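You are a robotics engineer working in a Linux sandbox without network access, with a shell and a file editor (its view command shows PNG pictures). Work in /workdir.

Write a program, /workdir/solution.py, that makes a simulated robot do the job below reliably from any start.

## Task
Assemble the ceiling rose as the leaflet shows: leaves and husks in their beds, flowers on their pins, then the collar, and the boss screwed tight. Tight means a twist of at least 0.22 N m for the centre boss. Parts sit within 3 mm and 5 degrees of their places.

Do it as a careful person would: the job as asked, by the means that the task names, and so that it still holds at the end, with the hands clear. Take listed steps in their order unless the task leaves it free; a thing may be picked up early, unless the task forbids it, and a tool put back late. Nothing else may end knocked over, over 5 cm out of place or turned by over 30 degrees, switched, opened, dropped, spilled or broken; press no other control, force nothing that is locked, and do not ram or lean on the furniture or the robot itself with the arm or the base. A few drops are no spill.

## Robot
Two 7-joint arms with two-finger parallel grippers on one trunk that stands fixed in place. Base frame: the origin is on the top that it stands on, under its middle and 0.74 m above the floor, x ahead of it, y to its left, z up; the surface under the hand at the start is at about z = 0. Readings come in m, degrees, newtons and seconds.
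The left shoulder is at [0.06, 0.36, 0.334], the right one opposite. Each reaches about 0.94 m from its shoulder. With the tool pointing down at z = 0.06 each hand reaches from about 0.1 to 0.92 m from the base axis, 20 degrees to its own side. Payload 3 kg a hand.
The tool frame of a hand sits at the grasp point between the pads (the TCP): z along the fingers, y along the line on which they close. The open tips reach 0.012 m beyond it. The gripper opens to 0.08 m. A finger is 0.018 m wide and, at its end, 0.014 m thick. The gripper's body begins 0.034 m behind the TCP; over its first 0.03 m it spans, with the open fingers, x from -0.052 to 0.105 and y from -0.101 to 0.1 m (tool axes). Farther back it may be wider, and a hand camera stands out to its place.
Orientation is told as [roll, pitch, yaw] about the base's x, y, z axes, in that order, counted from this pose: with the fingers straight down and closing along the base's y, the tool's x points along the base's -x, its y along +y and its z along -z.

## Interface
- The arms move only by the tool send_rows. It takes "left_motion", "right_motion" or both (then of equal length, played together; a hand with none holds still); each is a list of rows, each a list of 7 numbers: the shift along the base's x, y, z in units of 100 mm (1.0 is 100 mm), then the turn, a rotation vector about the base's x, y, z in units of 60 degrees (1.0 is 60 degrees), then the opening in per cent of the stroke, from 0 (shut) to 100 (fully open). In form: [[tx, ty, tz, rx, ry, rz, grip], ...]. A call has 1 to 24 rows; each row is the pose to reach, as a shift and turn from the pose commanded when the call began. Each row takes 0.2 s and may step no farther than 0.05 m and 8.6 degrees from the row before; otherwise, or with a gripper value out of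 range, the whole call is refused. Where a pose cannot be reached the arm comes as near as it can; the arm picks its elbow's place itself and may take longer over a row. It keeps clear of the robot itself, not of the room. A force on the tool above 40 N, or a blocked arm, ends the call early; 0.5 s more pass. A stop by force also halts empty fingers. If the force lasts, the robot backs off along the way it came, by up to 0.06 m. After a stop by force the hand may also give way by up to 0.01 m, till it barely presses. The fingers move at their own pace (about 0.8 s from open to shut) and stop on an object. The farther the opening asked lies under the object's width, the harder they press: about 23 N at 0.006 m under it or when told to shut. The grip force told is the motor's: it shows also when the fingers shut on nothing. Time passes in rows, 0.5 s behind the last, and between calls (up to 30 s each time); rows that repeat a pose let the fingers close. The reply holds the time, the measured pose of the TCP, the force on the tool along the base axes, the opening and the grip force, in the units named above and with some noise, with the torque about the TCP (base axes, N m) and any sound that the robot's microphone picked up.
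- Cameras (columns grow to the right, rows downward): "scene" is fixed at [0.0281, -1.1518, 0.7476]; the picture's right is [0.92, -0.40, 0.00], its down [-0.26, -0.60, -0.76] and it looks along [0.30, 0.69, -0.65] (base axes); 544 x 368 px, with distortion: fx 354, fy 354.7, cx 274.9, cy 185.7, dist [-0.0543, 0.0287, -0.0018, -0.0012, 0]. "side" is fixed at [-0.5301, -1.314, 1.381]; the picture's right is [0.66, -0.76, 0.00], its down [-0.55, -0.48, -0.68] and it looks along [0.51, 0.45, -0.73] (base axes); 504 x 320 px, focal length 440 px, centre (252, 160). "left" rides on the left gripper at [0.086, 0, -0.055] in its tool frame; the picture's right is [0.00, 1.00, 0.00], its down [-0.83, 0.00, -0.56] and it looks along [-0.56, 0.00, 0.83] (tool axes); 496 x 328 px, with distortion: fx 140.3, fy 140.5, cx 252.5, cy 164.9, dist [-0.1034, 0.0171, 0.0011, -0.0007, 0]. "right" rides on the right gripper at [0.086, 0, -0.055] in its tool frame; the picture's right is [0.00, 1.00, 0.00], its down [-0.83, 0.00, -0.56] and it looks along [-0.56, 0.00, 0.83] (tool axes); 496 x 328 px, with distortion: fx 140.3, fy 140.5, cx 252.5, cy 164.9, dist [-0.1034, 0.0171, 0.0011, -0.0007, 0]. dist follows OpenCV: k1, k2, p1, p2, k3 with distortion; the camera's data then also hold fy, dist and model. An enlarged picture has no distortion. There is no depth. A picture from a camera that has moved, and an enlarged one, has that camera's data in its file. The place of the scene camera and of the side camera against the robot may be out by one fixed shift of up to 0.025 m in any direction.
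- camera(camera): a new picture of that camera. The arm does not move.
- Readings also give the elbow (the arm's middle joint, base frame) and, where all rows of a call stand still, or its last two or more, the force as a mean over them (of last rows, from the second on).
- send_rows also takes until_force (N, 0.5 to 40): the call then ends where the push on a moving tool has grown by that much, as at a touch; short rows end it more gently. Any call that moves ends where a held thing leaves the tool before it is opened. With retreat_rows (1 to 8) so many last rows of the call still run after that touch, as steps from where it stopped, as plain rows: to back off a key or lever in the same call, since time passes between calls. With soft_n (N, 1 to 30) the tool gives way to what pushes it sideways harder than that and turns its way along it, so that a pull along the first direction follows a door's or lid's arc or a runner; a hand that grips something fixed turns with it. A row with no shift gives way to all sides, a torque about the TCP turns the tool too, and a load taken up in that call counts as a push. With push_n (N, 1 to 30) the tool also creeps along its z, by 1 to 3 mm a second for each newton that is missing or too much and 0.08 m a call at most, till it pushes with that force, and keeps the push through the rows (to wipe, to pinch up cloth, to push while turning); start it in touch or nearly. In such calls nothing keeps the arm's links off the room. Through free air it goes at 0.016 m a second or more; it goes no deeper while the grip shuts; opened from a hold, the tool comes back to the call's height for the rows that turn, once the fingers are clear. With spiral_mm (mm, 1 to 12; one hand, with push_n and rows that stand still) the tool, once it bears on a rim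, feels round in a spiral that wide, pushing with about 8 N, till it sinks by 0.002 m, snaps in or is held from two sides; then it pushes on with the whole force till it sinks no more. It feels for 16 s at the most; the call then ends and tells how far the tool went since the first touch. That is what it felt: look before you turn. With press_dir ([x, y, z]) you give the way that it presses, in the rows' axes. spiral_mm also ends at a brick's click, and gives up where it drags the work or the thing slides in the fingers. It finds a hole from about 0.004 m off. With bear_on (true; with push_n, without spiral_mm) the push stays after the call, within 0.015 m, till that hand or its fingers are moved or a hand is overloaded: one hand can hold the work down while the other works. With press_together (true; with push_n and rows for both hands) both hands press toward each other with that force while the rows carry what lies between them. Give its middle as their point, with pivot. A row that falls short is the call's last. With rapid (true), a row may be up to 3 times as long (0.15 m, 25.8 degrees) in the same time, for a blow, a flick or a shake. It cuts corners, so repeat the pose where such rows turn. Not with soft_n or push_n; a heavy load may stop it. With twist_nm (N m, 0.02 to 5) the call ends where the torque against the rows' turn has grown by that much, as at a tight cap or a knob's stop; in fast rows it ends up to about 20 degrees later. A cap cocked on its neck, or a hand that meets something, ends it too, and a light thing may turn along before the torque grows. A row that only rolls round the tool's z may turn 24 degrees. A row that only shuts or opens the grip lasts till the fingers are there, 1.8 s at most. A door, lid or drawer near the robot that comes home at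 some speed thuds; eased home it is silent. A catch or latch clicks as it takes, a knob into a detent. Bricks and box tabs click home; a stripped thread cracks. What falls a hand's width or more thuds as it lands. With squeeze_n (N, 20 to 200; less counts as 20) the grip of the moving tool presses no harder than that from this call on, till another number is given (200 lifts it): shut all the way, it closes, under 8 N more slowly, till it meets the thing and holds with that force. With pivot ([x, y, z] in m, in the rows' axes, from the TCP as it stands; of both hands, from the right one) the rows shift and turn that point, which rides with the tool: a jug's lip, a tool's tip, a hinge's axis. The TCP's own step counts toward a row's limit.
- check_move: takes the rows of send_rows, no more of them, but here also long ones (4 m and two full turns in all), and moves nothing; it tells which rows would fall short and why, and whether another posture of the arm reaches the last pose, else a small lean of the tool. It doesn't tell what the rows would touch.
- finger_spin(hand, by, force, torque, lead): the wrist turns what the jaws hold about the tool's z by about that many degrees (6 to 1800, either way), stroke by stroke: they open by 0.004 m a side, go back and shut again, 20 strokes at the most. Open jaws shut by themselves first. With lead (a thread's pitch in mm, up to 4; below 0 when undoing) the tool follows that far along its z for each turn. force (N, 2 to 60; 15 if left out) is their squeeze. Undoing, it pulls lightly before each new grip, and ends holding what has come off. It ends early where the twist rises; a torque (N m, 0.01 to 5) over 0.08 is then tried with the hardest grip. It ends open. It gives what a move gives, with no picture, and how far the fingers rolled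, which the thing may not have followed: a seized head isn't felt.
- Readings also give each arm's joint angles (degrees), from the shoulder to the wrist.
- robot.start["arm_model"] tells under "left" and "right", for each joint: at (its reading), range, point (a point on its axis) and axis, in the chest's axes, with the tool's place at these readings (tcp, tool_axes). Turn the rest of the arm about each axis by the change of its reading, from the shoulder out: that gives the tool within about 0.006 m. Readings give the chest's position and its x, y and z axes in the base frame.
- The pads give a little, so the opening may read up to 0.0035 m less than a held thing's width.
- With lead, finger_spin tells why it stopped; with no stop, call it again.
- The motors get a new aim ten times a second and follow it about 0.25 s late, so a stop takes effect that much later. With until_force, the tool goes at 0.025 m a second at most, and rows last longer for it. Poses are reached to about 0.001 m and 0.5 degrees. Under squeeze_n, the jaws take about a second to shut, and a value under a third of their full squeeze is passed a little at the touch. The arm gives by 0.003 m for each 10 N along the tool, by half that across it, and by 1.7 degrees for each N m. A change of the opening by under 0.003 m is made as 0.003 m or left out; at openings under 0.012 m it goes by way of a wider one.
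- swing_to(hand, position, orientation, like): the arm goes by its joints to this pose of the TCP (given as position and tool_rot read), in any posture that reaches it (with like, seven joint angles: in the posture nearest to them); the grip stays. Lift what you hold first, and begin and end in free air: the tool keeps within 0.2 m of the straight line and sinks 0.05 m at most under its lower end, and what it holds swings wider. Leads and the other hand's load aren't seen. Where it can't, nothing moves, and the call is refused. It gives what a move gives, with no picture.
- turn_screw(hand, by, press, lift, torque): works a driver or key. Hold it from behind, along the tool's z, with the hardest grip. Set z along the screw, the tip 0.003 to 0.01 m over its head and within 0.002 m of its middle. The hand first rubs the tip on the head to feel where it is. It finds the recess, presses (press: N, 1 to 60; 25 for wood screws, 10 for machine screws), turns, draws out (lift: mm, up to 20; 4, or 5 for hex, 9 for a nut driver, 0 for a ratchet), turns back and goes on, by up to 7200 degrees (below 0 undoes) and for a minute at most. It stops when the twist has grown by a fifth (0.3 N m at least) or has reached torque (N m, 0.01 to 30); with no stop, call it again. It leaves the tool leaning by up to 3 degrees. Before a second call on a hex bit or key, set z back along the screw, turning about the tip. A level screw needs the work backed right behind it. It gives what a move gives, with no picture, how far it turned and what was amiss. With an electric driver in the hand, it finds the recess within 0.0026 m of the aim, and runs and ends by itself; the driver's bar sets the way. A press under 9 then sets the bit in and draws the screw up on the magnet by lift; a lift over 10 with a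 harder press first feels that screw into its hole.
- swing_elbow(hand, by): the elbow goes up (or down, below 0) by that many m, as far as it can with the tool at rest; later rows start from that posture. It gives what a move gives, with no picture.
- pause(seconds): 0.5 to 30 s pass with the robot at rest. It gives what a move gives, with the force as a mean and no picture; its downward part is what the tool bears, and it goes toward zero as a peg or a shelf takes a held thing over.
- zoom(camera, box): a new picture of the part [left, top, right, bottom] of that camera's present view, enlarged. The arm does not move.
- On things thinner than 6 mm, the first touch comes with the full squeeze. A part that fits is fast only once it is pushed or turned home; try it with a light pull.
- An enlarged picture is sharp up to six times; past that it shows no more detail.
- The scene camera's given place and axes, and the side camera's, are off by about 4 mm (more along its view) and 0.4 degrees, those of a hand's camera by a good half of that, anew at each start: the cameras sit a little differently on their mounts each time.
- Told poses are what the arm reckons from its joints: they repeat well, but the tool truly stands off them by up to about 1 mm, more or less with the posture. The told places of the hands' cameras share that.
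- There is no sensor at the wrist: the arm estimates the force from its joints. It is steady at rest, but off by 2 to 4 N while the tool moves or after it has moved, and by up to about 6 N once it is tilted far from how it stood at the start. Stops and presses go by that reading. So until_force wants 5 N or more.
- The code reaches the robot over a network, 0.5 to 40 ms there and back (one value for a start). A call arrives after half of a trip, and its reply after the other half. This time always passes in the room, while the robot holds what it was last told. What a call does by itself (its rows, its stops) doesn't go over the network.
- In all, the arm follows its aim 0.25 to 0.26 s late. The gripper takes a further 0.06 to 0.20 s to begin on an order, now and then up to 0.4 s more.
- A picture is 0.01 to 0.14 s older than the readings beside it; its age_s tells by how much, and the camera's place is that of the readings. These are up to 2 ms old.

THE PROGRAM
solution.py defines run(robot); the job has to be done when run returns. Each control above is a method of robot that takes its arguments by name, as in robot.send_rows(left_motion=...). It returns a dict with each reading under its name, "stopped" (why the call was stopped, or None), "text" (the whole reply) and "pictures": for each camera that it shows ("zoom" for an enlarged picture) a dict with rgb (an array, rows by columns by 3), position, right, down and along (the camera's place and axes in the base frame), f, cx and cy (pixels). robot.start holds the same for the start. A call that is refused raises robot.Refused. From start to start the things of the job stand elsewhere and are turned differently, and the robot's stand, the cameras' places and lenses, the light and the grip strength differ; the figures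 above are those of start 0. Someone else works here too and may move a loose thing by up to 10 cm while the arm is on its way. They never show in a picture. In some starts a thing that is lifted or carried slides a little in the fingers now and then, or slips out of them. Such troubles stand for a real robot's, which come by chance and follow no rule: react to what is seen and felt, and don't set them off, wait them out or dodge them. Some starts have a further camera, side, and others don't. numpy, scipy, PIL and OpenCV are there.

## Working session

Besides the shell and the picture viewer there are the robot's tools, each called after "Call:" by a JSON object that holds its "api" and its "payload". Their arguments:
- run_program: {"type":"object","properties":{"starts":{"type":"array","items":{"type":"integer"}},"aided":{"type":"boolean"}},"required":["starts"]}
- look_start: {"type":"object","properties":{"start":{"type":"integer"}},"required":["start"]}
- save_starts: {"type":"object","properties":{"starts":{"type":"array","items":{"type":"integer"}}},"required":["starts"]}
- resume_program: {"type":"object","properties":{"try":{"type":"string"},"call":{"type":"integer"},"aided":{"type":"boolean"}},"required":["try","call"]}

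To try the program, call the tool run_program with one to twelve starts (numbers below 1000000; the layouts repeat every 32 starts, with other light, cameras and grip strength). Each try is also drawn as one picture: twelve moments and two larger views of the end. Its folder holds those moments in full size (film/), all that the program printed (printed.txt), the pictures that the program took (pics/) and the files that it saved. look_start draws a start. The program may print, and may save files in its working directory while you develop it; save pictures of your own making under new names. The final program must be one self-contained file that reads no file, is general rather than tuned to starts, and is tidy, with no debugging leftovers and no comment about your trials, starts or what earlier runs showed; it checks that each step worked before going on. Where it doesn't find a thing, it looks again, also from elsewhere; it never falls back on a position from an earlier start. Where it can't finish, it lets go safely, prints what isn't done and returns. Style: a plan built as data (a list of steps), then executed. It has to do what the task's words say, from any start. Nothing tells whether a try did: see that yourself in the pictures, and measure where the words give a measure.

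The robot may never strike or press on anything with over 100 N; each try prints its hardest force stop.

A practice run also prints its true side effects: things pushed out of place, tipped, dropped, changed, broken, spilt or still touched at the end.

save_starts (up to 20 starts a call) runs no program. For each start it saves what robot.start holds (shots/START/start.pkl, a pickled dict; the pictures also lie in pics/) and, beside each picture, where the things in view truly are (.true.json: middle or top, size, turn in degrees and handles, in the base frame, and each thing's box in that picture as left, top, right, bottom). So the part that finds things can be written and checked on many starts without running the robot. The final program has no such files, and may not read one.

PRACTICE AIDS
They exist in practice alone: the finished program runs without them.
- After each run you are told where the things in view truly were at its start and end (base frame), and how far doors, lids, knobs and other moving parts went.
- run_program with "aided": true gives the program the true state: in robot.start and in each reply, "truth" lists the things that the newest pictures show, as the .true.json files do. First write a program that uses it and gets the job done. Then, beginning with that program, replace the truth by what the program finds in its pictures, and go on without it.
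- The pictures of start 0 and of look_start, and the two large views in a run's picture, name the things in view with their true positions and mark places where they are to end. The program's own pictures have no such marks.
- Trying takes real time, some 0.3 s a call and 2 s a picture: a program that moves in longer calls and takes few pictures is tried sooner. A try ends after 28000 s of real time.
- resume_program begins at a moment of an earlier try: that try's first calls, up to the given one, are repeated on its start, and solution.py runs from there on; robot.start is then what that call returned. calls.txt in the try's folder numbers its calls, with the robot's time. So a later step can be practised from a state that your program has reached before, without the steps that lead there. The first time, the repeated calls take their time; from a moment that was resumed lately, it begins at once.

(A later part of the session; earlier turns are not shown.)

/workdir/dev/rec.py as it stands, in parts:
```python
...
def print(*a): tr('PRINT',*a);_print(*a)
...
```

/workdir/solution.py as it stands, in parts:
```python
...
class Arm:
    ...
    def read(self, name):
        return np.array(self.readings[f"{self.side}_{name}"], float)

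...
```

View /workdir/view/a.png

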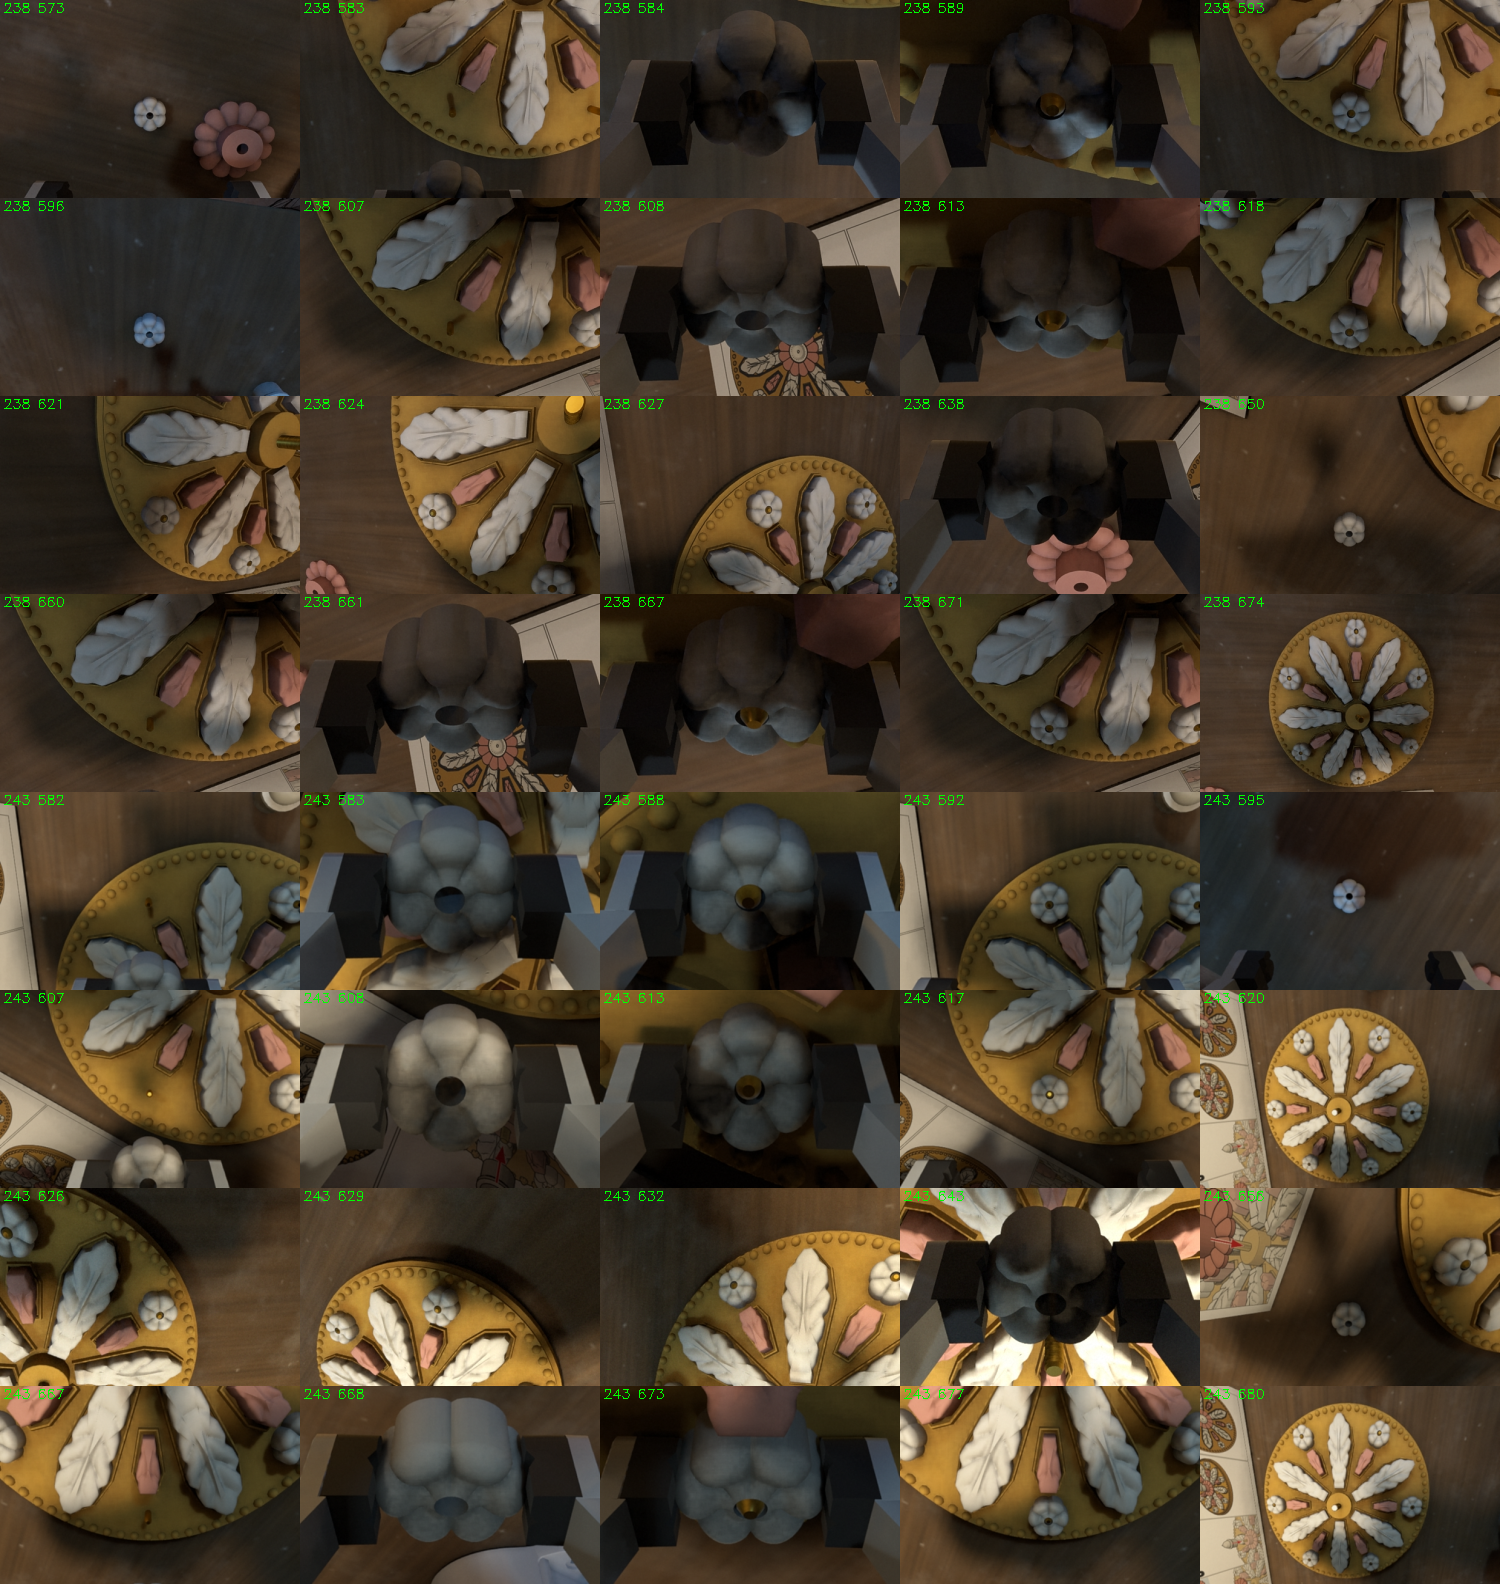

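```bash
cmp /tmp/solution_v26.py /workdir/solution.py && echo same; wc -l /workdir/solution.py; cd /workdir && python3 -c "
import ast,sys
src=open('solution.py').read()
t=ast.parse(src)
print([ (n.module if isinstance(n,ast.ImportFrom) else [a.name for a in n.names]) for n in ast.walk(t) if isinstance(n,(ast.Import,ast.ImportFrom))])
"; grep -nE "truth|open\(|imwrite|imread|pickle|np\.load|np\.save|\.true" solution.py; sed -n 1,60p solution.py
```

```text
same
1995 /workdir/solution.py
['copy', 'dataclasses', 'functools', 'itertools', ['cv2'], ['numpy'], 'scipy.spatial', 'scipy.spatial.transform']
"""Assemble the ceiling rose: leaves, husks, flowers, collar and boss.

The job is a list of steps (make_plan) that run() carries out in order. Things
are found with the hand cameras by fitting their outlines to the pictures, and
the arms move along paths that are checked against all that has been seen.
Lengths are in metres and angles in degrees, unless a table says millimetres.
A pose is a 4 x 4 matrix in the base frame.
"""
from copy import copy
from dataclasses import dataclass, field, replace
from functools import cached_property, partial
from itertools import chain, islice, product

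import cv2
import numpy as np
from scipy.spatial import ConvexHull
from scipy.spatial.transform import Rotation

MM = 0.001
AMPLE = 0.025


class Setback(Exception):
    """An attempt has failed in a way that another attempt may make good."""


class Lost(Setback):
    """A part has gone astray, near the pose that it is given with."""

    def __init__(self, part, how):
        super().__init__(f"a {part.kind.name} {how}")
        self.spot = part.middle()


# ------------------------------------------------------------------ geometry

def rot(axis, degrees):
    """Rotation matrices about axis 0, 1 or 2, for one angle or an array."""
    angle = np.radians(np.asarray(degrees, float))
    i, j = (axis + 1) % 3, (axis + 2) % 3
    matrix = np.zeros(angle.shape + (3, 3))
    matrix[..., axis, axis] = 1
    matrix[..., i, i] = matrix[..., j, j] = np.cos(angle)
    matrix[..., j, i] = np.sin(angle)
    matrix[..., i, j] = -np.sin(angle)
    return matrix


def frame(position=(0, 0, 0), axes=np.eye(3)):
    pose = np.eye(4)
    pose[:3, :3], pose[:3, 3] = axes, position
    return pose


def inverse(pose):
    return frame(-pose[:3, :3].T @ pose[:3, 3], pose[:3, :3].T)


def carry(pose, points):
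    """Points given in a pose's own frame, in the frame that the pose is in."""
```

```bash
cd /workdir && tail -n 150 solution.py
```

```text
        if found and scene.sits_right(found, place):
            scene.add(found)
        else:
            self.examine(due.middle(), [due.kind])
        if not scene.holds_its_part(place):
            raise Lost(due, "does not sit in its place")

    def fit_part(self, place):
        for _ in range(6):
            if not self.holder() and self.lacking() not in ([], self.unfound):
                self.seek()
            if self.scene.holds_its_part(place):
                return
            goals, direct, cost = self.scene.goals(place), True, EASY
            if not self.holder():
                move = self.choose(place)
                self.pick(move)
                direct, cost = apart(move.goal, goals[0]) < MM, max(move.cost, EASY)
            arm = self.holder()
            wanted = arm.load.kind is place.kind
            if wanted and direct:
                self.seat(arm, place, cost + EASY)
            if arm.load:
                self.set_aside(arm, goals if wanted else ())
        raise Setback(f"the {place.kind.name} does not go into its place")

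    def inspect(self, places):
        """Make sure that all of some places still hold their parts."""
        for place in places:
            self.fit_part(place)
        view = next(self.views_of(self.scene.plate[:3, 3], PLATE_RADIUS + 15, 0.15), None)
        if not view:
            raise Setback("no camera gets over the plate")
        self.note_plate(view)
        for place in places:
            self.check_place(place, view)

    def note_boss(self, arm, place):
        """Measure from the hover how far (mm) the boss still is from the collar."""
        view = arm.picture(carry(self.scene.due(place).pose, ring(85, 0)))
        for view in chain([view], islice(self.views_of(self.scene.due(place).middle(), 85, 0.6), 3)):
            self.note_plate(view)
            height = boss_height(view, self.scene.plate)
            if height:
                place.offset[2, 3] = height * MM
                return height - COLLAR_TOP
        self.check_place(place, view)
        raise Setback("the boss's height is not to be seen")

    def run_down(self, arm, rest):
        """Turn the boss down by rest (mm), backing off where it binds too soon. Tells whether it is tight."""
        home = raised(arm.pose, -rest * MM)
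        for _ in range(16):
            advance, stop = arm.spin(540)
            rest -= advance
            if "twist" in stop and rest > 3:
                rest -= arm.spin(-360)[0]
            elif stop or rest < -3:
                return "twist" in stop
            arm.glide(raised(spun(home, step_between(home, arm.pose)[5]), rest * MM), until_force=TOUCH)
        return False

    def screw_boss(self, place):
        """Run the boss down its thread and tighten it."""
        self.fit_part(place)
        scene, boss = self.scene, self.scene.due(place)
        others = [other for other in scene.filled if other is not place]
        arm, reach = Planner(replace(scene, filled=others), boss, self.mishaps).screw_reach(self.arms, boss)
        self.hover(arm, reach)
        rest = self.note_boss(arm, place)
        self.hover(arm, reach)
        grip = scene.due(place).pose @ inverse(boss.pose) @ reach.way[-1]
        arm.set_fingers(reach.opening)
        tight = self.lower(arm, grip, BOSS) and self.run_down(arm, rest)
        arm.set_fingers(reach.opening)
        self.rise(arm, BOSS)
        arm.set_fingers(FULL_OPENING)
        if self.note_boss(arm, place) > 2.5 or not tight:
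            self.mishaps.append((arm.side, grip))
            raise Setback("the boss is not tight on the collar")

    def put_down(self):
        if self.holder():
            self.set_aside(self.holder())

    def clear_hands(self):
        """Park the arms. A part that has found no better spot is set down on whatever lies below it."""
        arm = self.holder()
        if arm:
            arm.glide(raised(arm.pose, -arm.pose[2, 3]), until_force=TOUCH)
            self.let_go(arm, FULL_OPENING)
        self.go(self.arms[0], PARKED)


# ------------------------------------------------------------------- the plan

@dataclass
class Step:
    title: str
    action: object
    details: tuple = ()
    tries: int = 3


def make_plan():
    def place(kind, bearing, radius, height, turn):
        return Place(kind, frame(rot(2, bearing) @ (radius, 0, height) * MM, rot(2, turn)))

    places = ([place(LEAF, sector, 82, SEAT, sector) for sector in SECTORS]
              + [place(HUSK, sector + 30, 79, SEAT, sector + 30) for sector in SECTORS]
              + [place(FLOWER, sector + 30, PIN_RADIUS, SEAT, 0) for sector in SECTORS])
    collar, boss = place(COLLAR, 0, 0, HUB_TOP + 0.5, 0), place(BOSS, 0, 0, THREAD_START, 0)
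    return [Step("lift the hands", Job.lift_hands),
            Step("find the backplate", Job.locate_plate),
            Step("find the leaflet", Job.locate_leaflet),
            *[Step(f"check the {side} camera", Job.check_camera, (side,)) for side in SIDES],
            Step("measure the leaflet", Job.locate_leaflet),
            Step("find the parts", Job.survey),
            *[Step(f"fit {place.kind.name} {count % 6 + 1}", Job.fit_part, (place,), tries=12)
              for count, place in enumerate(places)],
            Step("check leaves, husks and flowers", Job.inspect, (places,), tries=12),
            Step("fit the collar", Job.fit_part, (collar,), tries=12),
            Step("set the boss on the stud", Job.fit_part, (boss,), tries=12),
            Step("screw the boss tight", Job.screw_boss, (boss,), tries=6),
            Step("check that husks and flowers have stayed put", Job.inspect, (places[6:],), tries=6),
            Step("check the whole rose", Job.inspect, (places + [collar, boss],), tries=1)]


def carry_out(job, step):
    """Tells whether the step has worked within its tries."""
    for _ in range(step.tries):
        try:
            step.action(job, *step.details)
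            return True
        except (Setback, job.robot.Refused, np.linalg.LinAlgError, cv2.error) as setback:
            print(f"{step.title}: {setback}")
            if isinstance(setback, Lost):
                job.trail = setback.spot
    return False


def run(robot):
    job, plan = Job(robot), make_plan()
    while plan and carry_out(job, plan[0]):
        plan.pop(0)
    carry_out(job, Step("put down what is held", Job.put_down))
    last = Step("clear the hands", Job.clear_hands)
    if not carry_out(job, last):
        plan.append(last)
    print("Not done: " + "; ".join(step.title for step in plan) if plan else "The rose is assembled.")
```

Call:
{"api": "run_program", "payload": {"starts": [259,244,253,258,260,262,245,248,250,256,266,267]}}

```text
start 259: the program ran to its end; ended at 1427 s after 763 calls; force stops 0; side effects: none; picture: runs/043_start259/film.png
truly, at the start (base frame, m): rose backplate middle [0.331, 0.051, 0.041], turned -177.0 degrees; long plaster leaf middle [0.246, 0.364, 0.01], turned -150.0 degrees; small plaster husk middle [0.195, -0.239, 0.011], turned -164.0 degrees; plaster flower middle [0.365, -0.149, 0.008], turned -172.0 degrees; long plaster leaf middle [0.448, 0.551, 0.01], turned -172.0 degrees; small plaster husk middle [0.667, -0.246, 0.011], turned -146.0 degrees; plaster flower middle [0.087, -0.235, 0.008], turned -78.0 degrees; long plaster leaf middle [0.199, 0.488, 0.01], turned -35.0 degrees; small plaster husk middle [0.175, -0.168, 0.011], turned 64.0 degrees; plaster flower middle [0.296, -0.183, 0.008], turned -177.0 degrees; long plaster leaf middle [0.409, 0.282, 0.01], turned -8.0 degrees; small plaster husk middle [0.584, -0.267, 0.011], turned -120.0 degrees; plaster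 flower middle [0.572, -0.153, 0.008], turned -110.0 degrees; long plaster leaf middle [0.39, 0.374, 0.01], turned 180.0 degrees; small plaster husk middle [0.49, -0.154, 0.011], turned 107.0 degrees; plaster flower middle [0.174, -0.313, 0.008], turned 71.0 degrees
truly, at the end (base frame, m): rose backplate middle [0.331, 0.051, 0.041], turned -177.0 degrees; long plaster leaf middle [0.293, -0.022, 0.032], turned -117.0 degrees; small plaster husk middle [0.401, 0.016, 0.033], turned -27.0 degrees; plaster flower middle [0.434, 0.117, 0.03], turned -57.0 degrees; long plaster leaf middle [0.249, 0.047, 0.032], turned -177.0 degrees; small plaster husk middle [0.335, -0.028, 0.033], turned -87.0 degrees; plaster flower middle [0.441, -0.005, 0.03], turned 63.0 degrees; long plaster leaf middle [0.376, -0.018, 0.032], turned -57.0 degrees; small plaster husk middle [0.261, 0.086, 0.033], turned 153.0 degrees; plaster flower middle [0.324, 0.173, 0.03], turned -177.0 degrees; long plaster leaf middle [0.412, 0.056, 0.032], turned 3.0 degrees; small plaster husk middle [0.265, 0.008, 0.033], turned -147.0 degrees; plaster flower middle [0.227, -0.016, 0.03], turned 4.0 degrees; long plaster leaf middle [0.369, 0.124, 0.032], turned 63.0 degrees; small plaster husk middle [0.397, 0.094, 0.033], turned 33.0 degrees; plaster flower middle [0.338, -0.072, 0.03], turned 3.0 degrees
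fit leaf 3: the left arm does not reach down there
fit leaf 5: a leaf has slipped out of the fingers
fit flower 6: the left arm does not reach down there
fit flower 6: the right arm does not reach down there
fit flower 6: the left arm does not reach down there
fit flower 6: the right arm finds no free way
fit flower 6: the left arm does not reach down there
The rose is assembled.

start 244: the program ran to its end; ended at 1077 s after 606 calls; force stops 0; side effects: none; picture: runs/043_start244/film.png
truly, at the start (base frame, m): rose backplate middle [0.342, 0.185, 0.041], turned -91.0 degrees; long plaster leaf middle [0.387, 0.638, 0.01], turned -155.0 degrees; small plaster husk middle [0.573, -0.228, 0.011], turned 39.0 degrees; plaster flower middle [0.406, -0.027, 0.008], turned -64.0 degrees; long plaster leaf middle [0.342, 0.521, 0.01], turned 79.0 degrees; small plaster husk middle [0.334, -0.043, 0.011], turned -16.0 degrees; plaster flower middle [0.461, -0.322, 0.008], turned 123.0 degrees; long plaster leaf middle [0.217, 0.567, 0.01], turned -138.0 degrees; small plaster husk middle [0.28, -0.021, 0.011], turned 58.0 degrees; plaster flower middle [0.082, 0.109, 0.008], turned -58.0 degrees; long plaster leaf middle [0.553, 0.545, 0.01], turned -146.0 degrees; small plaster husk middle [0.131, -0.064, 0.011], turned -176.0 degrees; plaster flower middle [0.36, -0.343, 0.008], turned -60.0 degrees; long plaster leaf middle [0.453, 0.461, 0.01], turned -77.0 degrees; small plaster husk middle [0.472, -0.09, 0.011], turned 109.0 degrees; plaster flower middle [0.575, -0.129, 0.008], turned -115.0 degrees
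truly, at the end (base frame, m): rose backplate middle [0.342, 0.185, 0.041], turned -91.0 degrees; long plaster leaf middle [0.412, 0.143, 0.032], turned -31.0 degrees; small plaster husk middle [0.38, 0.117, 0.033], turned -62.0 degrees; plaster flower middle [0.406, 0.29, 0.03], turned 89.0 degrees; long plaster leaf middle [0.271, 0.228, 0.032], turned 148.0 degrees; small plaster husk middle [0.304, 0.256, 0.033], turned 119.0 degrees; plaster flower middle [0.401, 0.078, 0.03], turned -152.0 degrees; long plaster leaf middle [0.27, 0.146, 0.032], turned -152.0 degrees; small plaster husk middle [0.382, 0.253, 0.033], turned 59.0 degrees; plaster flower middle [0.282, 0.294, 0.03], turned -151.0 degrees; long plaster leaf middle [0.339, 0.102, 0.032], turned -91.0 degrees; small plaster husk middle [0.264, 0.187, 0.033], turned 179.0 degrees; plaster flower middle [0.465, 0.182, 0.03], turned 89.0 degrees; long plaster leaf middle [0.414, 0.225, 0.032], turned 28.0 degrees; small plaster husk middle [0.301, 0.119, 0.033], turned -121.0 degrees; plaster flower middle [0.278, 0.081, 0.03], turned -152.0 degrees
The rose is assembled.

start 253: the program ran to its end; ended at 1266 s after 667 calls; force stops 0; side effects: none; picture: runs/043_start253/film.png
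truly, at the start (base frame, m): rose backplate middle [0.289, -0.219, 0.041], turned 0.0 degrees; long plaster leaf middle [0.225, 0.007, 0.01], turned 6.0 degrees; small plaster husk middle [0.294, -0.414, 0.011], turned -4.0 degrees; plaster flower middle [0.202, -0.615, 0.008], turned 119.0 degrees; long plaster leaf middle [0.205, 0.137, 0.01], turned 101.0 degrees; small plaster husk middle [0.246, -0.512, 0.011], turned -12.0 degrees; plaster flower middle [0.208, -0.425, 0.008], turned -177.0 degrees; long plaster leaf middle [0.348, 0.215, 0.01], turned -90.0 degrees; small plaster husk middle [0.445, -0.418, 0.011], turned -172.0 degrees; plaster flower middle [0.102, -0.463, 0.008], turned 87.0 degrees; long plaster leaf middle [0.434, 0.005, 0.01], turned -3.0 degrees; small plaster husk middle [0.492, -0.286, 0.011], turned 59.0 degrees; plaster flower middle [0.469, -0.485, 0.008], turned -62.0 degrees; long plaster leaf middle [0.555, 0.076, 0.01], turned -170.0 degrees; small plaster husk middle [0.463, -0.612, 0.011], turned -67.0 degrees; plaster flower middle [0.433, -0.72, 0.008], turned -86.0 degrees
truly, at the end (base frame, m): rose backplate middle [0.289, -0.219, 0.041], turned 0.0 degrees; long plaster leaf middle [0.33, -0.149, 0.032], turned 60.0 degrees; small plaster husk middle [0.359, -0.18, 0.033], turned 30.0 degrees; plaster flower middle [0.182, -0.157, 0.03], turned 180.0 degrees; long plaster leaf middle [0.248, -0.149, 0.032], turned 119.0 degrees; small plaster husk middle [0.221, -0.179, 0.033], turned 149.0 degrees; plaster flower middle [0.396, -0.159, 0.03], turned -120.0 degrees; long plaster leaf middle [0.208, -0.219, 0.032], turned 179.0 degrees; small plaster husk middle [0.289, -0.141, 0.033], turned 90.0 degrees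; plaster flower middle [0.395, -0.282, 0.03], turned 119.0 degrees; long plaster leaf middle [0.372, -0.219, 0.032], turned 0.0 degrees; small plaster husk middle [0.221, -0.258, 0.033], turned -151.0 degrees; plaster flower middle [0.291, -0.096, 0.03], turned 0.0 degrees; long plaster leaf middle [0.329, -0.291, 0.032], turned -61.0 degrees; small plaster husk middle [0.358, -0.259, 0.033], turned -31.0 degrees; plaster flower middle [0.182, -0.28, 0.03], turned -61.0 degrees
set the boss on the stud: a boss has escaped the fingers
The rose is assembled.

start 258: the program ran to its end; ended at 1146 s after 637 calls; force stops 0; side effects: none; picture: runs/043_start258/film.png
truly, at the start (base frame, m): rose backplate middle [0.331, 0.201, 0.041], turned -90.0 degrees; long plaster leaf middle [0.166, 0.465, 0.01], turned -125.0 degrees; small plaster husk middle [0.496, -0.123, 0.011], turned -50.0 degrees; plaster flower middle [0.422, -0.189, 0.008], turned -102.0 degrees; long plaster leaf middle [0.283, 0.471, 0.01], turned -31.0 degrees; small plaster husk middle [0.484, -0.029, 0.011], turned 177.0 degrees; plaster flower middle [0.315, -0.189, 0.008], turned -12.0 degrees; long plaster leaf middle [0.338, 0.638, 0.01], turned 71.0 degrees; small plaster husk middle [0.171, -0.01, 0.011], turned 78.0 degrees; plaster flower middle [0.197, -0.145, 0.008], turned -176.0 degrees; long plaster leaf middle [0.433, 0.411, 0.01], turned 1.0 degrees; small plaster husk middle [0.258, -0.037, 0.011], turned 116.0 degrees; plaster flower middle [0.156, -0.209, 0.008], turned 154.0 degrees; long plaster leaf middle [0.488, 0.486, 0.01], turned -8.0 degrees; small plaster husk middle [0.552, -0.052, 0.011], turned 11.0 degrees; plaster flower middle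 [0.401, -0.051, 0.008], turned -38.0 degrees
truly, at the end (base frame, m): rose backplate middle [0.331, 0.201, 0.041], turned -90.0 degrees; long plaster leaf middle [0.403, 0.161, 0.032], turned -30.0 degrees; small plaster husk middle [0.371, 0.134, 0.033], turned -60.0 degrees; plaster flower middle [0.393, 0.094, 0.03], turned 29.0 degrees; long plaster leaf middle [0.33, 0.282, 0.032], turned 91.0 degrees; small plaster husk middle [0.369, 0.269, 0.033], turned 61.0 degrees; plaster flower middle [0.207, 0.2, 0.03], turned -89.0 degrees; long plaster leaf middle [0.331, 0.118, 0.032], turned -89.0 degrees; small plaster husk middle [0.29, 0.269, 0.033], turned 120.0 degrees; plaster flower middle [0.269, 0.307, 0.03], turned 91.0 degrees; long plaster leaf middle [0.402, 0.242, 0.032], turned 31.0 degrees; small plaster husk middle [0.251, 0.201, 0.033], turned -179.0 degrees; plaster flower middle [0.453, 0.202, 0.03], turned 151.0 degrees; long plaster leaf middle [0.26, 0.158, 0.032], turned -150.0 degrees; small plaster husk middle [0.292, 0.133, 0.033], turned -119.0 degrees; plaster flower middle [0.391, 0.307, 0.03], turned 90.0 degrees
fit husk 4: a husk has to be taken another way
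The rose is assembled.

start 260: the program ran to its end; ended at 1233 s after 661 calls; force stops 0; side effects: none; picture: runs/043_start260/film.png
truly, at the start (base frame, m): rose backplate middle [0.345, -0.339, 0.041], turned -88.0 degrees; long plaster leaf middle [0.333, 0.128, 0.01], turned 95.0 degrees; small plaster husk middle [0.173, -0.755, 0.011], turned -98.0 degrees; plaster flower middle [0.137, -0.643, 0.008], turned -12.0 degrees; long plaster leaf middle [0.076, -0.166, 0.01], turned -76.0 degrees; small plaster husk middle [0.371, -0.583, 0.011], turned 105.0 degrees; plaster flower middle [0.273, -0.604, 0.008], turned 132.0 degrees; long plaster leaf middle [0.223, -0.031, 0.01], turned -40.0 degrees; small plaster husk middle [0.373, -0.642, 0.011], turned 60.0 degrees; plaster flower middle [0.251, -0.537, 0.008], turned -172.0 degrees; long plaster leaf middle [0.41, -0.042, 0.01], turned 159.0 degrees; small plaster husk middle [0.531, -0.594, 0.011], turned 166.0 degrees; plaster flower middle [0.439, -0.604, 0.008], turned 89.0 degrees; long plaster leaf middle [0.469, 0.101, 0.01], turned -86.0 degrees; small plaster husk middle [0.493, -0.694, 0.011], turned 85.0 degrees; plaster flower middle [0.405, -0.703, 0.008], turned 139.0 degrees
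truly, at the end (base frame, m): rose backplate middle [0.345, -0.339, 0.041], turned -88.0 degrees; long plaster leaf middle [0.273, -0.301, 0.032], turned 152.0 degrees; small plaster husk middle [0.387, -0.405, 0.033], turned -58.0 degrees; plaster flower middle [0.223, -0.344, 0.03], turned 91.0 degrees; long plaster leaf middle [0.276, -0.382, 0.032], turned -148.0 degrees; small plaster husk middle [0.424, -0.336, 0.033], turned 2.0 degrees; plaster flower middle [0.28, -0.235, 0.03], turned -148.0 degrees; long plaster leaf middle [0.415, -0.297, 0.032], turned 31.0 degrees; small plaster husk middle [0.304, -0.273, 0.033], turned 122.0 degrees; plaster flower middle [0.403, -0.231, 0.03], turned -87.0 degrees; long plaster leaf middle [0.419, -0.377, 0.032], turned -28.0 degrees; small plaster husk middle [0.383, -0.269, 0.033], turned 62.0 degrees; plaster flower middle [0.469, -0.335, 0.03], turned -28.0 degrees; long plaster leaf middle [0.343, -0.256, 0.032], turned 92.0 degrees; small plaster husk middle [0.309, -0.409, 0.033], turned -118.0 degrees; plaster flower middle [0.288, -0.448, 0.03], turned 152.0 degrees
set the boss on the stud: a boss has escaped the fingers
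The rose is assembled.

start 262: the program ran to its end; ended at 1331 s after 751 calls; force stops 0; side effects: none; picture: runs/043_start262/film.png
truly, at the start (base frame, m): rose backplate middle [0.286, -0.103, 0.041], turned -175.0 degrees; long plaster leaf middle [0.305, 0.1, 0.01], turned 0.0 degrees; small plaster husk middle [0.38, -0.611, 0.011], turned -77.0 degrees; plaster flower middle [0.477, -0.407, 0.008], turned -36.0 degrees; long plaster leaf middle [0.401, 0.334, 0.01], turned -143.0 degrees; small plaster husk middle [0.299, -0.485, 0.011], turned -163.0 degrees; plaster flower middle [0.178, -0.344, 0.008], turned -10.0 degrees; small plaster husk middle [0.488, -0.191, 0.011], turned -73.0 degrees; plaster flower middle [0.247, -0.394, 0.008], turned -99.0 degrees; long plaster leaf middle [0.433, 0.102, 0.01], turned -1.0 degrees; small plaster husk middle [0.555, -0.488, 0.011], turned 76.0 degrees; plaster flower middle [0.486, -0.339, 0.008], turned -145.0 degrees; long plaster leaf middle [0.401, 0.208, 0.01], turned 24.0 degrees; small plaster husk middle [0.318, -0.341, 0.011], turned -84.0 degrees; plaster flower middle [0.448, -0.646, 0.008], turned -48.0 degrees; long plaster leaf middle [0.586, 0.192, 0.01], turned -138.0 degrees
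truly, at the end (base frame, m): rose backplate middle [0.285, -0.102, 0.041], turned -175.0 degrees; long plaster leaf middle [0.366, -0.095, 0.032], turned 5.0 degrees; small plaster husk middle [0.357, -0.136, 0.033], turned -26.0 degrees; plaster flower middle [0.185, -0.172, 0.03], turned 125.0 degrees; long plaster leaf middle [0.204, -0.109, 0.032], turned -175.0 degrees; small plaster husk middle [0.215, -0.069, 0.033], turned 155.0 degrees; plaster flower middle [0.396, -0.155, 0.03], turned -56.0 degrees; long plaster leaf middle [0.332, -0.169, 0.032], turned -56.0 degrees; small plaster husk middle [0.351, -0.058, 0.033], turned 34.0 degrees; plaster flower middle [0.276, 0.02, 0.03], turned -56.0 degrees; long plaster leaf middle [0.321, -0.029, 0.032], turned 64.0 degrees; small plaster husk middle [0.292, -0.18, 0.033], turned -86.0 degrees; plaster flower middle [0.387, -0.032, 0.03], turned 124.0 degrees; long plaster leaf middle [0.239, -0.035, 0.032], turned 124.0 degrees; small plaster husk middle [0.279, -0.025, 0.033], turned 94.0 degrees; plaster flower middle [0.296, -0.225, 0.03], turned 4.0 degrees
fit leaf 2: a leaf has slipped out of the fingers
fit leaf 5: a leaf has slipped out of the fingers
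fit leaf 6: a leaf has slipped out of the fingers
fit husk 4: a husk has to be taken another way
The rose is assembled.

start 245: the program ran to its end; ended at 1485 s after 817 calls; force stops 0; side effects: none; picture: runs/043_start245/film.png
truly, at the start (base frame, m): rose backplate middle [0.314, 0.078, 0.041], turned -92.0 degrees; long plaster leaf middle [0.3, 0.276, 0.01], turned 0.0 degrees; small plaster husk middle [0.229, -0.133, 0.011], turned -139.0 degrees; plaster flower middle [0.299, -0.145, 0.008], turned 114.0 degrees; long plaster leaf middle [0.215, 0.342, 0.01], turned 12.0 degrees; small plaster husk middle [0.275, -0.205, 0.011], turned 142.0 degrees; plaster flower middle [0.343, -0.453, 0.008], turned 0.0 degrees; long plaster leaf middle [0.269, 0.486, 0.01], turned -2.0 degrees; small plaster husk middle [0.269, -0.364, 0.011], turned 158.0 degrees; plaster flower middle [0.163, -0.415, 0.008], turned -17.0 degrees; long plaster leaf middle [0.443, 0.298, 0.01], turned 2.0 degrees; small plaster husk middle [0.433, -0.441, 0.011], turned 115.0 degrees; plaster flower middle [0.155, -0.193, 0.008], turned 169.0 degrees; long plaster leaf middle [0.475, 0.366, 0.01], turned -3.0 degrees; small plaster husk middle [0.335, -0.302, 0.011], turned -99.0 degrees; plaster flower middle [0.432, -0.223, 0.008], turned 149.0 degrees
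truly, at the end (base frame, m): rose backplate middle [0.313, 0.079, 0.041], turned -93.0 degrees; long plaster leaf middle [0.386, 0.117, 0.032], turned 28.0 degrees; small plaster husk middle [0.356, 0.145, 0.033], turned 57.0 degrees; plaster flower middle [0.379, 0.182, 0.03], turned -33.0 degrees; long plaster leaf middle [0.241, 0.041, 0.032], turned -152.0 degrees; small plaster husk middle [0.277, 0.148, 0.033], turned 117.0 degrees; plaster flower middle [0.37, -0.031, 0.03], turned -152.0 degrees; long plaster leaf middle [0.309, -0.003, 0.032], turned -93.0 degrees; small plaster husk middle [0.271, 0.013, 0.033], turned -123.0 degrees; plaster flower middle [0.436, 0.073, 0.03], turned 87.0 degrees; long plaster leaf middle [0.317, 0.161, 0.032], turned 88.0 degrees; small plaster husk middle [0.391, 0.076, 0.033], turned -3.0 degrees; plaster flower middle [0.257, 0.188, 0.03], turned 148.0 degrees; long plaster leaf middle [0.244, 0.123, 0.032], turned 148.0 degrees; small plaster husk middle [0.234, 0.082, 0.033], turned 177.0 degrees; plaster flower middle [0.247, -0.025, 0.03], turned 148.0 degrees
fit flower 1: a flower has slipped out of the fingers
fit flower 2: a flower has slipped out of the fingers
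fit flower 5: a flower does not sit in its place
fit the collar: a collar does not sit in its place
The rose is assembled.

start 248: the program ran to its end; ended at 1322 s after 706 calls; force stops 0; side effects: none; picture: runs/043_start248/film.png
truly, at the start (base frame, m): rose backplate middle [0.334, 0.101, 0.041], turned -91.0 degrees; long plaster leaf middle [0.322, 0.315, 0.01], turned 1.0 degrees; small plaster husk middle [0.262, -0.187, 0.011], turned -148.0 degrees; plaster flower middle [0.33, -0.133, 0.008], turned -56.0 degrees; long plaster leaf middle [0.328, 0.379, 0.01], turned -7.0 degrees; small plaster husk middle [0.183, -0.121, 0.011], turned 80.0 degrees; plaster flower middle [0.512, -0.339, 0.008], turned -161.0 degrees; long plaster leaf middle [0.259, 0.441, 0.01], turned 0.0 degrees; small plaster husk middle [0.064, -0.177, 0.011], turned -157.0 degrees; plaster flower middle [0.172, -0.361, 0.008], turned -95.0 degrees; long plaster leaf middle [0.445, 0.3, 0.01], turned 0.0 degrees; small plaster husk middle [0.453, -0.164, 0.011], turned 44.0 degrees; plaster flower middle [0.121, -0.029, 0.008], turned -98.0 degrees; long plaster leaf middle [0.35, 0.537, 0.01], turned 142.0 degrees; small plaster husk middle [0.437, -0.324, 0.011], turned 4.0 degrees; plaster flower middle [0.232, -0.109, 0.008], turned 0.0 degrees
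truly, at the end (base frame, m): rose backplate middle [0.334, 0.101, 0.041], turned -91.0 degrees; long plaster leaf middle [0.336, 0.183, 0.032], turned 88.0 degrees; small plaster husk middle [0.256, 0.103, 0.033], turned 179.0 degrees; plaster flower middle [0.27, -0.005, 0.03], turned 89.0 degrees; long plaster leaf middle [0.264, 0.144, 0.032], turned 148.0 degrees; small plaster husk middle [0.296, 0.17, 0.033], turned 119.0 degrees; plaster flower middle [0.393, -0.007, 0.03], turned -91.0 degrees; long plaster leaf middle [0.262, 0.062, 0.032], turned -151.0 degrees; small plaster husk middle [0.413, 0.099, 0.033], turned -2.0 degrees; plaster flower middle [0.457, 0.097, 0.03], turned 149.0 degrees; long plaster leaf middle [0.407, 0.141, 0.032], turned 28.0 degrees; small plaster husk middle [0.375, 0.168, 0.033], turned 59.0 degrees; plaster flower middle [0.275, 0.21, 0.03], turned -92.0 degrees; long plaster leaf middle [0.404, 0.058, 0.032], turned -31.0 degrees; small plaster husk middle [0.372, 0.032, 0.033], turned -61.0 degrees; plaster flower middle [0.211, 0.104, 0.03], turned 29.0 degrees
fit leaf 4: a leaf has slipped out of the fingers
fit husk 6: the left arm finds no free way
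The rose is assembled.

start 250: the program ran to its end; ended at 1203 s after 667 calls; force stops 0; side effects: none; picture: runs/043_start250/film.png
truly, at the start (base frame, m): rose backplate middle [0.355, -0.065, 0.041], turned -90.0 degrees; long plaster leaf middle [0.416, 0.375, 0.01], turned 75.0 degrees; small plaster husk middle [0.482, -0.259, 0.011], turned -125.0 degrees; plaster flower middle [0.336, -0.348, 0.008], turned 93.0 degrees; long plaster leaf middle [0.317, 0.201, 0.01], turned -27.0 degrees; small plaster husk middle [0.142, -0.474, 0.011], turned 168.0 degrees; plaster flower middle [0.336, -0.281, 0.008], turned -118.0 degrees; long plaster leaf middle [0.228, 0.357, 0.01], turned -91.0 degrees; small plaster husk middle [0.264, -0.398, 0.011], turned 87.0 degrees; plaster flower middle [0.415, -0.532, 0.008], turned 174.0 degrees; long plaster leaf middle [0.446, 0.135, 0.01], turned -175.0 degrees; small plaster husk middle [0.59, -0.322, 0.011], turned -120.0 degrees; plaster flower middle [0.329, -0.485, 0.008], turned 22.0 degrees; long plaster leaf middle [0.519, 0.234, 0.01], turned 2.0 degrees; small plaster husk middle [0.255, -0.481, 0.011], turned 33.0 degrees; plaster flower middle [0.459, -0.348, 0.008], turned 22.0 degrees
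truly, at the end (base frame, m): rose backplate middle [0.355, -0.065, 0.041], turned -90.0 degrees; long plaster leaf middle [0.283, -0.106, 0.032], turned -150.0 degrees; small plaster husk middle [0.394, 0.002, 0.033], turned 60.0 degrees; plaster flower middle [0.231, -0.065, 0.03], turned 150.0 degrees; long plaster leaf middle [0.354, 0.017, 0.032], turned 90.0 degrees; small plaster husk middle [0.433, -0.065, 0.033], turned 0.0 degrees; plaster flower middle [0.416, 0.041, 0.03], turned -30.0 degrees; long plaster leaf middle [0.426, -0.108, 0.032], turned -30.0 degrees; small plaster husk middle [0.316, 0.003, 0.033], turned 120.0 degrees; plaster flower middle [0.478, -0.065, 0.03], turned -31.0 degrees; long plaster leaf middle [0.426, -0.023, 0.032], turned 30.0 degrees; small plaster husk middle [0.276, -0.066, 0.033], turned 179.0 degrees; plaster flower middle [0.416, -0.172, 0.03], turned -30.0 degrees; long plaster leaf middle [0.284, -0.024, 0.032], turned 150.0 degrees; small plaster husk middle [0.394, -0.134, 0.033], turned -60.0 degrees; plaster flower middle [0.294, -0.172, 0.03], turned 29.0 degrees
fit flower 5: a flower has escaped the fingers
The rose is assembled.

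start 256: the program ran to its end; ended at 1154 s after 648 calls; force stops 0; side effects: none; picture: runs/043_start256/film.png
truly, at the start (base frame, m): rose backplate middle [0.334, -0.403, 0.041], turned -178.0 degrees; long plaster leaf middle [0.287, -0.2, 0.01], turned -4.0 degrees; small plaster husk middle [0.365, -0.605, 0.011], turned 48.0 degrees; plaster flower middle [0.463, -0.687, 0.008], turned 164.0 degrees; long plaster leaf middle [0.329, -0.1, 0.01], turned 51.0 degrees; small plaster husk middle [0.678, -0.726, 0.011], turned -123.0 degrees; plaster flower middle [0.288, -0.608, 0.008], turned -71.0 degrees; long plaster leaf middle [0.217, -0.032, 0.01], turned 78.0 degrees; small plaster husk middle [0.403, -0.888, 0.011], turned 85.0 degrees; plaster flower middle [0.074, -0.509, 0.008], turned 170.0 degrees; long plaster leaf middle [0.445, -0.205, 0.01], turned 1.0 degrees; small plaster husk middle [0.482, -0.612, 0.011], turned -138.0 degrees; plaster flower middle [0.16, -0.746, 0.008], turned 97.0 degrees; long plaster leaf middle [0.497, -0.111, 0.01], turned 2.0 degrees; small plaster husk middle [0.414, -0.741, 0.011], turned 89.0 degrees; plaster flower middle [0.32, -0.803, 0.008], turned 12.0 degrees
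truly, at the end (base frame, m): rose backplate middle [0.333, -0.403, 0.041], turned -178.0 degrees; long plaster leaf middle [0.372, -0.331, 0.032], turned 62.0 degrees; small plaster husk middle [0.4, -0.36, 0.033], turned 31.0 degrees; plaster flower middle [0.328, -0.28, 0.03], turned -118.0 degrees; long plaster leaf middle [0.289, -0.334, 0.032], turned 122.0 degrees; small plaster husk middle [0.401, -0.44, 0.033], turned -29.0 degrees; plaster flower middle [0.438, -0.338, 0.03], turned 62.0 degrees; long plaster leaf middle [0.375, -0.473, 0.032], turned -58.0 degrees; small plaster husk middle [0.265, -0.444, 0.033], turned -148.0 degrees; plaster flower middle [0.441, -0.462, 0.03], turned -178.0 degrees; long plaster leaf middle [0.415, -0.4, 0.032], turned 2.0 degrees; small plaster husk middle [0.335, -0.481, 0.033], turned -88.0 degrees; plaster flower middle [0.228, -0.468, 0.03], turned 121.0 degrees; long plaster leaf middle [0.293, -0.476, 0.032], turned -118.0 degrees; small plaster husk middle [0.263, -0.365, 0.033], turned 152.0 degrees; plaster flower middle [0.336, -0.525, 0.03], turned 62.0 degrees
The rose is assembled.

start 266: the program ran to its end; ended at 1163 s after 614 calls; force stops 0; side effects: none; picture: runs/043_start266/film.png
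truly, at the start (base frame, m): rose backplate middle [0.321, -0.41, 0.041], turned -91.0 degrees; long plaster leaf middle [0.153, -0.17, 0.01], turned -111.0 degrees; small plaster husk middle [0.295, -0.671, 0.011], turned 164.0 degrees; plaster flower middle [0.127, -0.656, 0.008], turned -104.0 degrees; long plaster leaf middle [0.294, -0.182, 0.01], turned -104.0 degrees; small plaster husk middle [0.49, -0.611, 0.011], turned -96.0 degrees; plaster flower middle [0.344, -0.817, 0.008], turned 135.0 degrees; long plaster leaf middle [0.292, -0.003, 0.01], turned -106.0 degrees; small plaster husk middle [0.6, -0.775, 0.011], turned 166.0 degrees; plaster flower middle [0.376, -0.629, 0.008], turned 144.0 degrees; long plaster leaf middle [0.445, -0.2, 0.01], turned 0.0 degrees; small plaster husk middle [0.183, -0.77, 0.011], turned -82.0 degrees; plaster flower middle [0.487, -0.703, 0.008], turned 158.0 degrees; long plaster leaf middle [0.49, -0.136, 0.01], turned -173.0 degrees; small plaster husk middle [0.573, -0.695, 0.011], turned 171.0 degrees; plaster flower middle [0.44, -0.611, 0.008], turned -68.0 degrees
truly, at the end (base frame, m): rose backplate middle [0.321, -0.41, 0.041], turned -91.0 degrees; long plaster leaf middle [0.32, -0.492, 0.032], turned -91.0 degrees; small plaster husk middle [0.282, -0.342, 0.033], turned 119.0 degrees; plaster flower middle [0.258, -0.517, 0.03], turned -91.0 degrees; long plaster leaf middle [0.321, -0.329, 0.032], turned 89.0 degrees; small plaster husk middle [0.362, -0.343, 0.033], turned 59.0 degrees; plaster flower middle [0.445, -0.412, 0.03], turned 89.0 degrees; long plaster leaf middle [0.249, -0.45, 0.032], turned -151.0 degrees; small plaster husk middle [0.399, -0.412, 0.033], turned -1.0 degrees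; plaster flower middle [0.261, -0.304, 0.03], turned -90.0 degrees; long plaster leaf middle [0.393, -0.37, 0.032], turned 29.0 degrees; small plaster husk middle [0.281, -0.478, 0.033], turned -120.0 degrees; plaster flower middle [0.382, -0.518, 0.03], turned 29.0 degrees; long plaster leaf middle [0.251, -0.368, 0.032], turned 149.0 degrees; small plaster husk middle [0.359, -0.48, 0.033], turned -61.0 degrees; plaster flower middle [0.384, -0.305, 0.03], turned -31.0 degrees
The rose is assembled.

start 267: the program ran to its end; ended at 1145 s after 642 calls; force stops 0; side effects: none; picture: runs/043_start267/film.png
truly, at the start (base frame, m): rose backplate middle [0.324, -0.42, 0.041], turned -82.0 degrees; long plaster leaf middle [0.33, -0.199, 0.01], turned -8.0 degrees; small plaster husk middle [0.582, -0.715, 0.011], turned 155.0 degrees; plaster flower middle [0.376, -0.71, 0.008], turned -127.0 degrees; long plaster leaf middle [0.265, 0.017, 0.01], turned -97.0 degrees; small plaster husk middle [0.521, -0.796, 0.011], turned -92.0 degrees; plaster flower middle [0.212, -0.893, 0.008], turned -44.0 degrees; long plaster leaf middle [0.387, -0.093, 0.01], turned -18.0 degrees; small plaster husk middle [0.337, -0.945, 0.011], turned -48.0 degrees; plaster flower middle [0.592, -0.655, 0.008], turned 69.0 degrees; long plaster leaf middle [0.555, -0.088, 0.01], turned 169.0 degrees; small plaster husk middle [0.395, -0.648, 0.011], turned 145.0 degrees; plaster flower middle [0.132, -0.65, 0.008], turned -21.0 degrees; long plaster leaf middle [0.366, 0.042, 0.01], turned -135.0 degrees; small plaster husk middle [0.481, -0.659, 0.011], turned 81.0 degrees; plaster flower middle [0.43, -0.916, 0.008], turned 18.0 degrees
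truly, at the end (base frame, m): rose backplate middle [0.324, -0.421, 0.041], turned -82.0 degrees; long plaster leaf middle [0.4, -0.452, 0.032], turned -22.0 degrees; small plaster husk middle [0.245, -0.431, 0.033], turned -172.0 degrees; plaster flower middle [0.37, -0.307, 0.03], turned -22.0 degrees; long plaster leaf middle [0.247, -0.389, 0.032], turned 158.0 degrees; small plaster husk middle [0.293, -0.494, 0.033], turned -112.0 degrees; plaster flower middle [0.277, -0.534, 0.03], turned 38.0 degrees; long plaster leaf middle [0.388, -0.37, 0.032], turned 37.0 degrees; small plaster husk middle [0.371, -0.483, 0.033], turned -52.0 degrees; plaster flower middle [0.446, -0.404, 0.03], turned 38.0 degrees; long plaster leaf middle [0.335, -0.502, 0.032], turned -82.0 degrees; small plaster husk middle [0.401, -0.411, 0.033], turned 8.0 degrees; plaster flower middle [0.248, -0.324, 0.03], turned -23.0 degrees; long plaster leaf middle [0.259, -0.471, 0.032], turned -142.0 degrees; small plaster husk middle [0.353, -0.348, 0.033], turned 68.0 degrees; plaster flower middle [0.399, -0.518, 0.03], turned -82.0 degrees
fit flower 3: a flower has escaped the fingers
The rose is assembled.
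```

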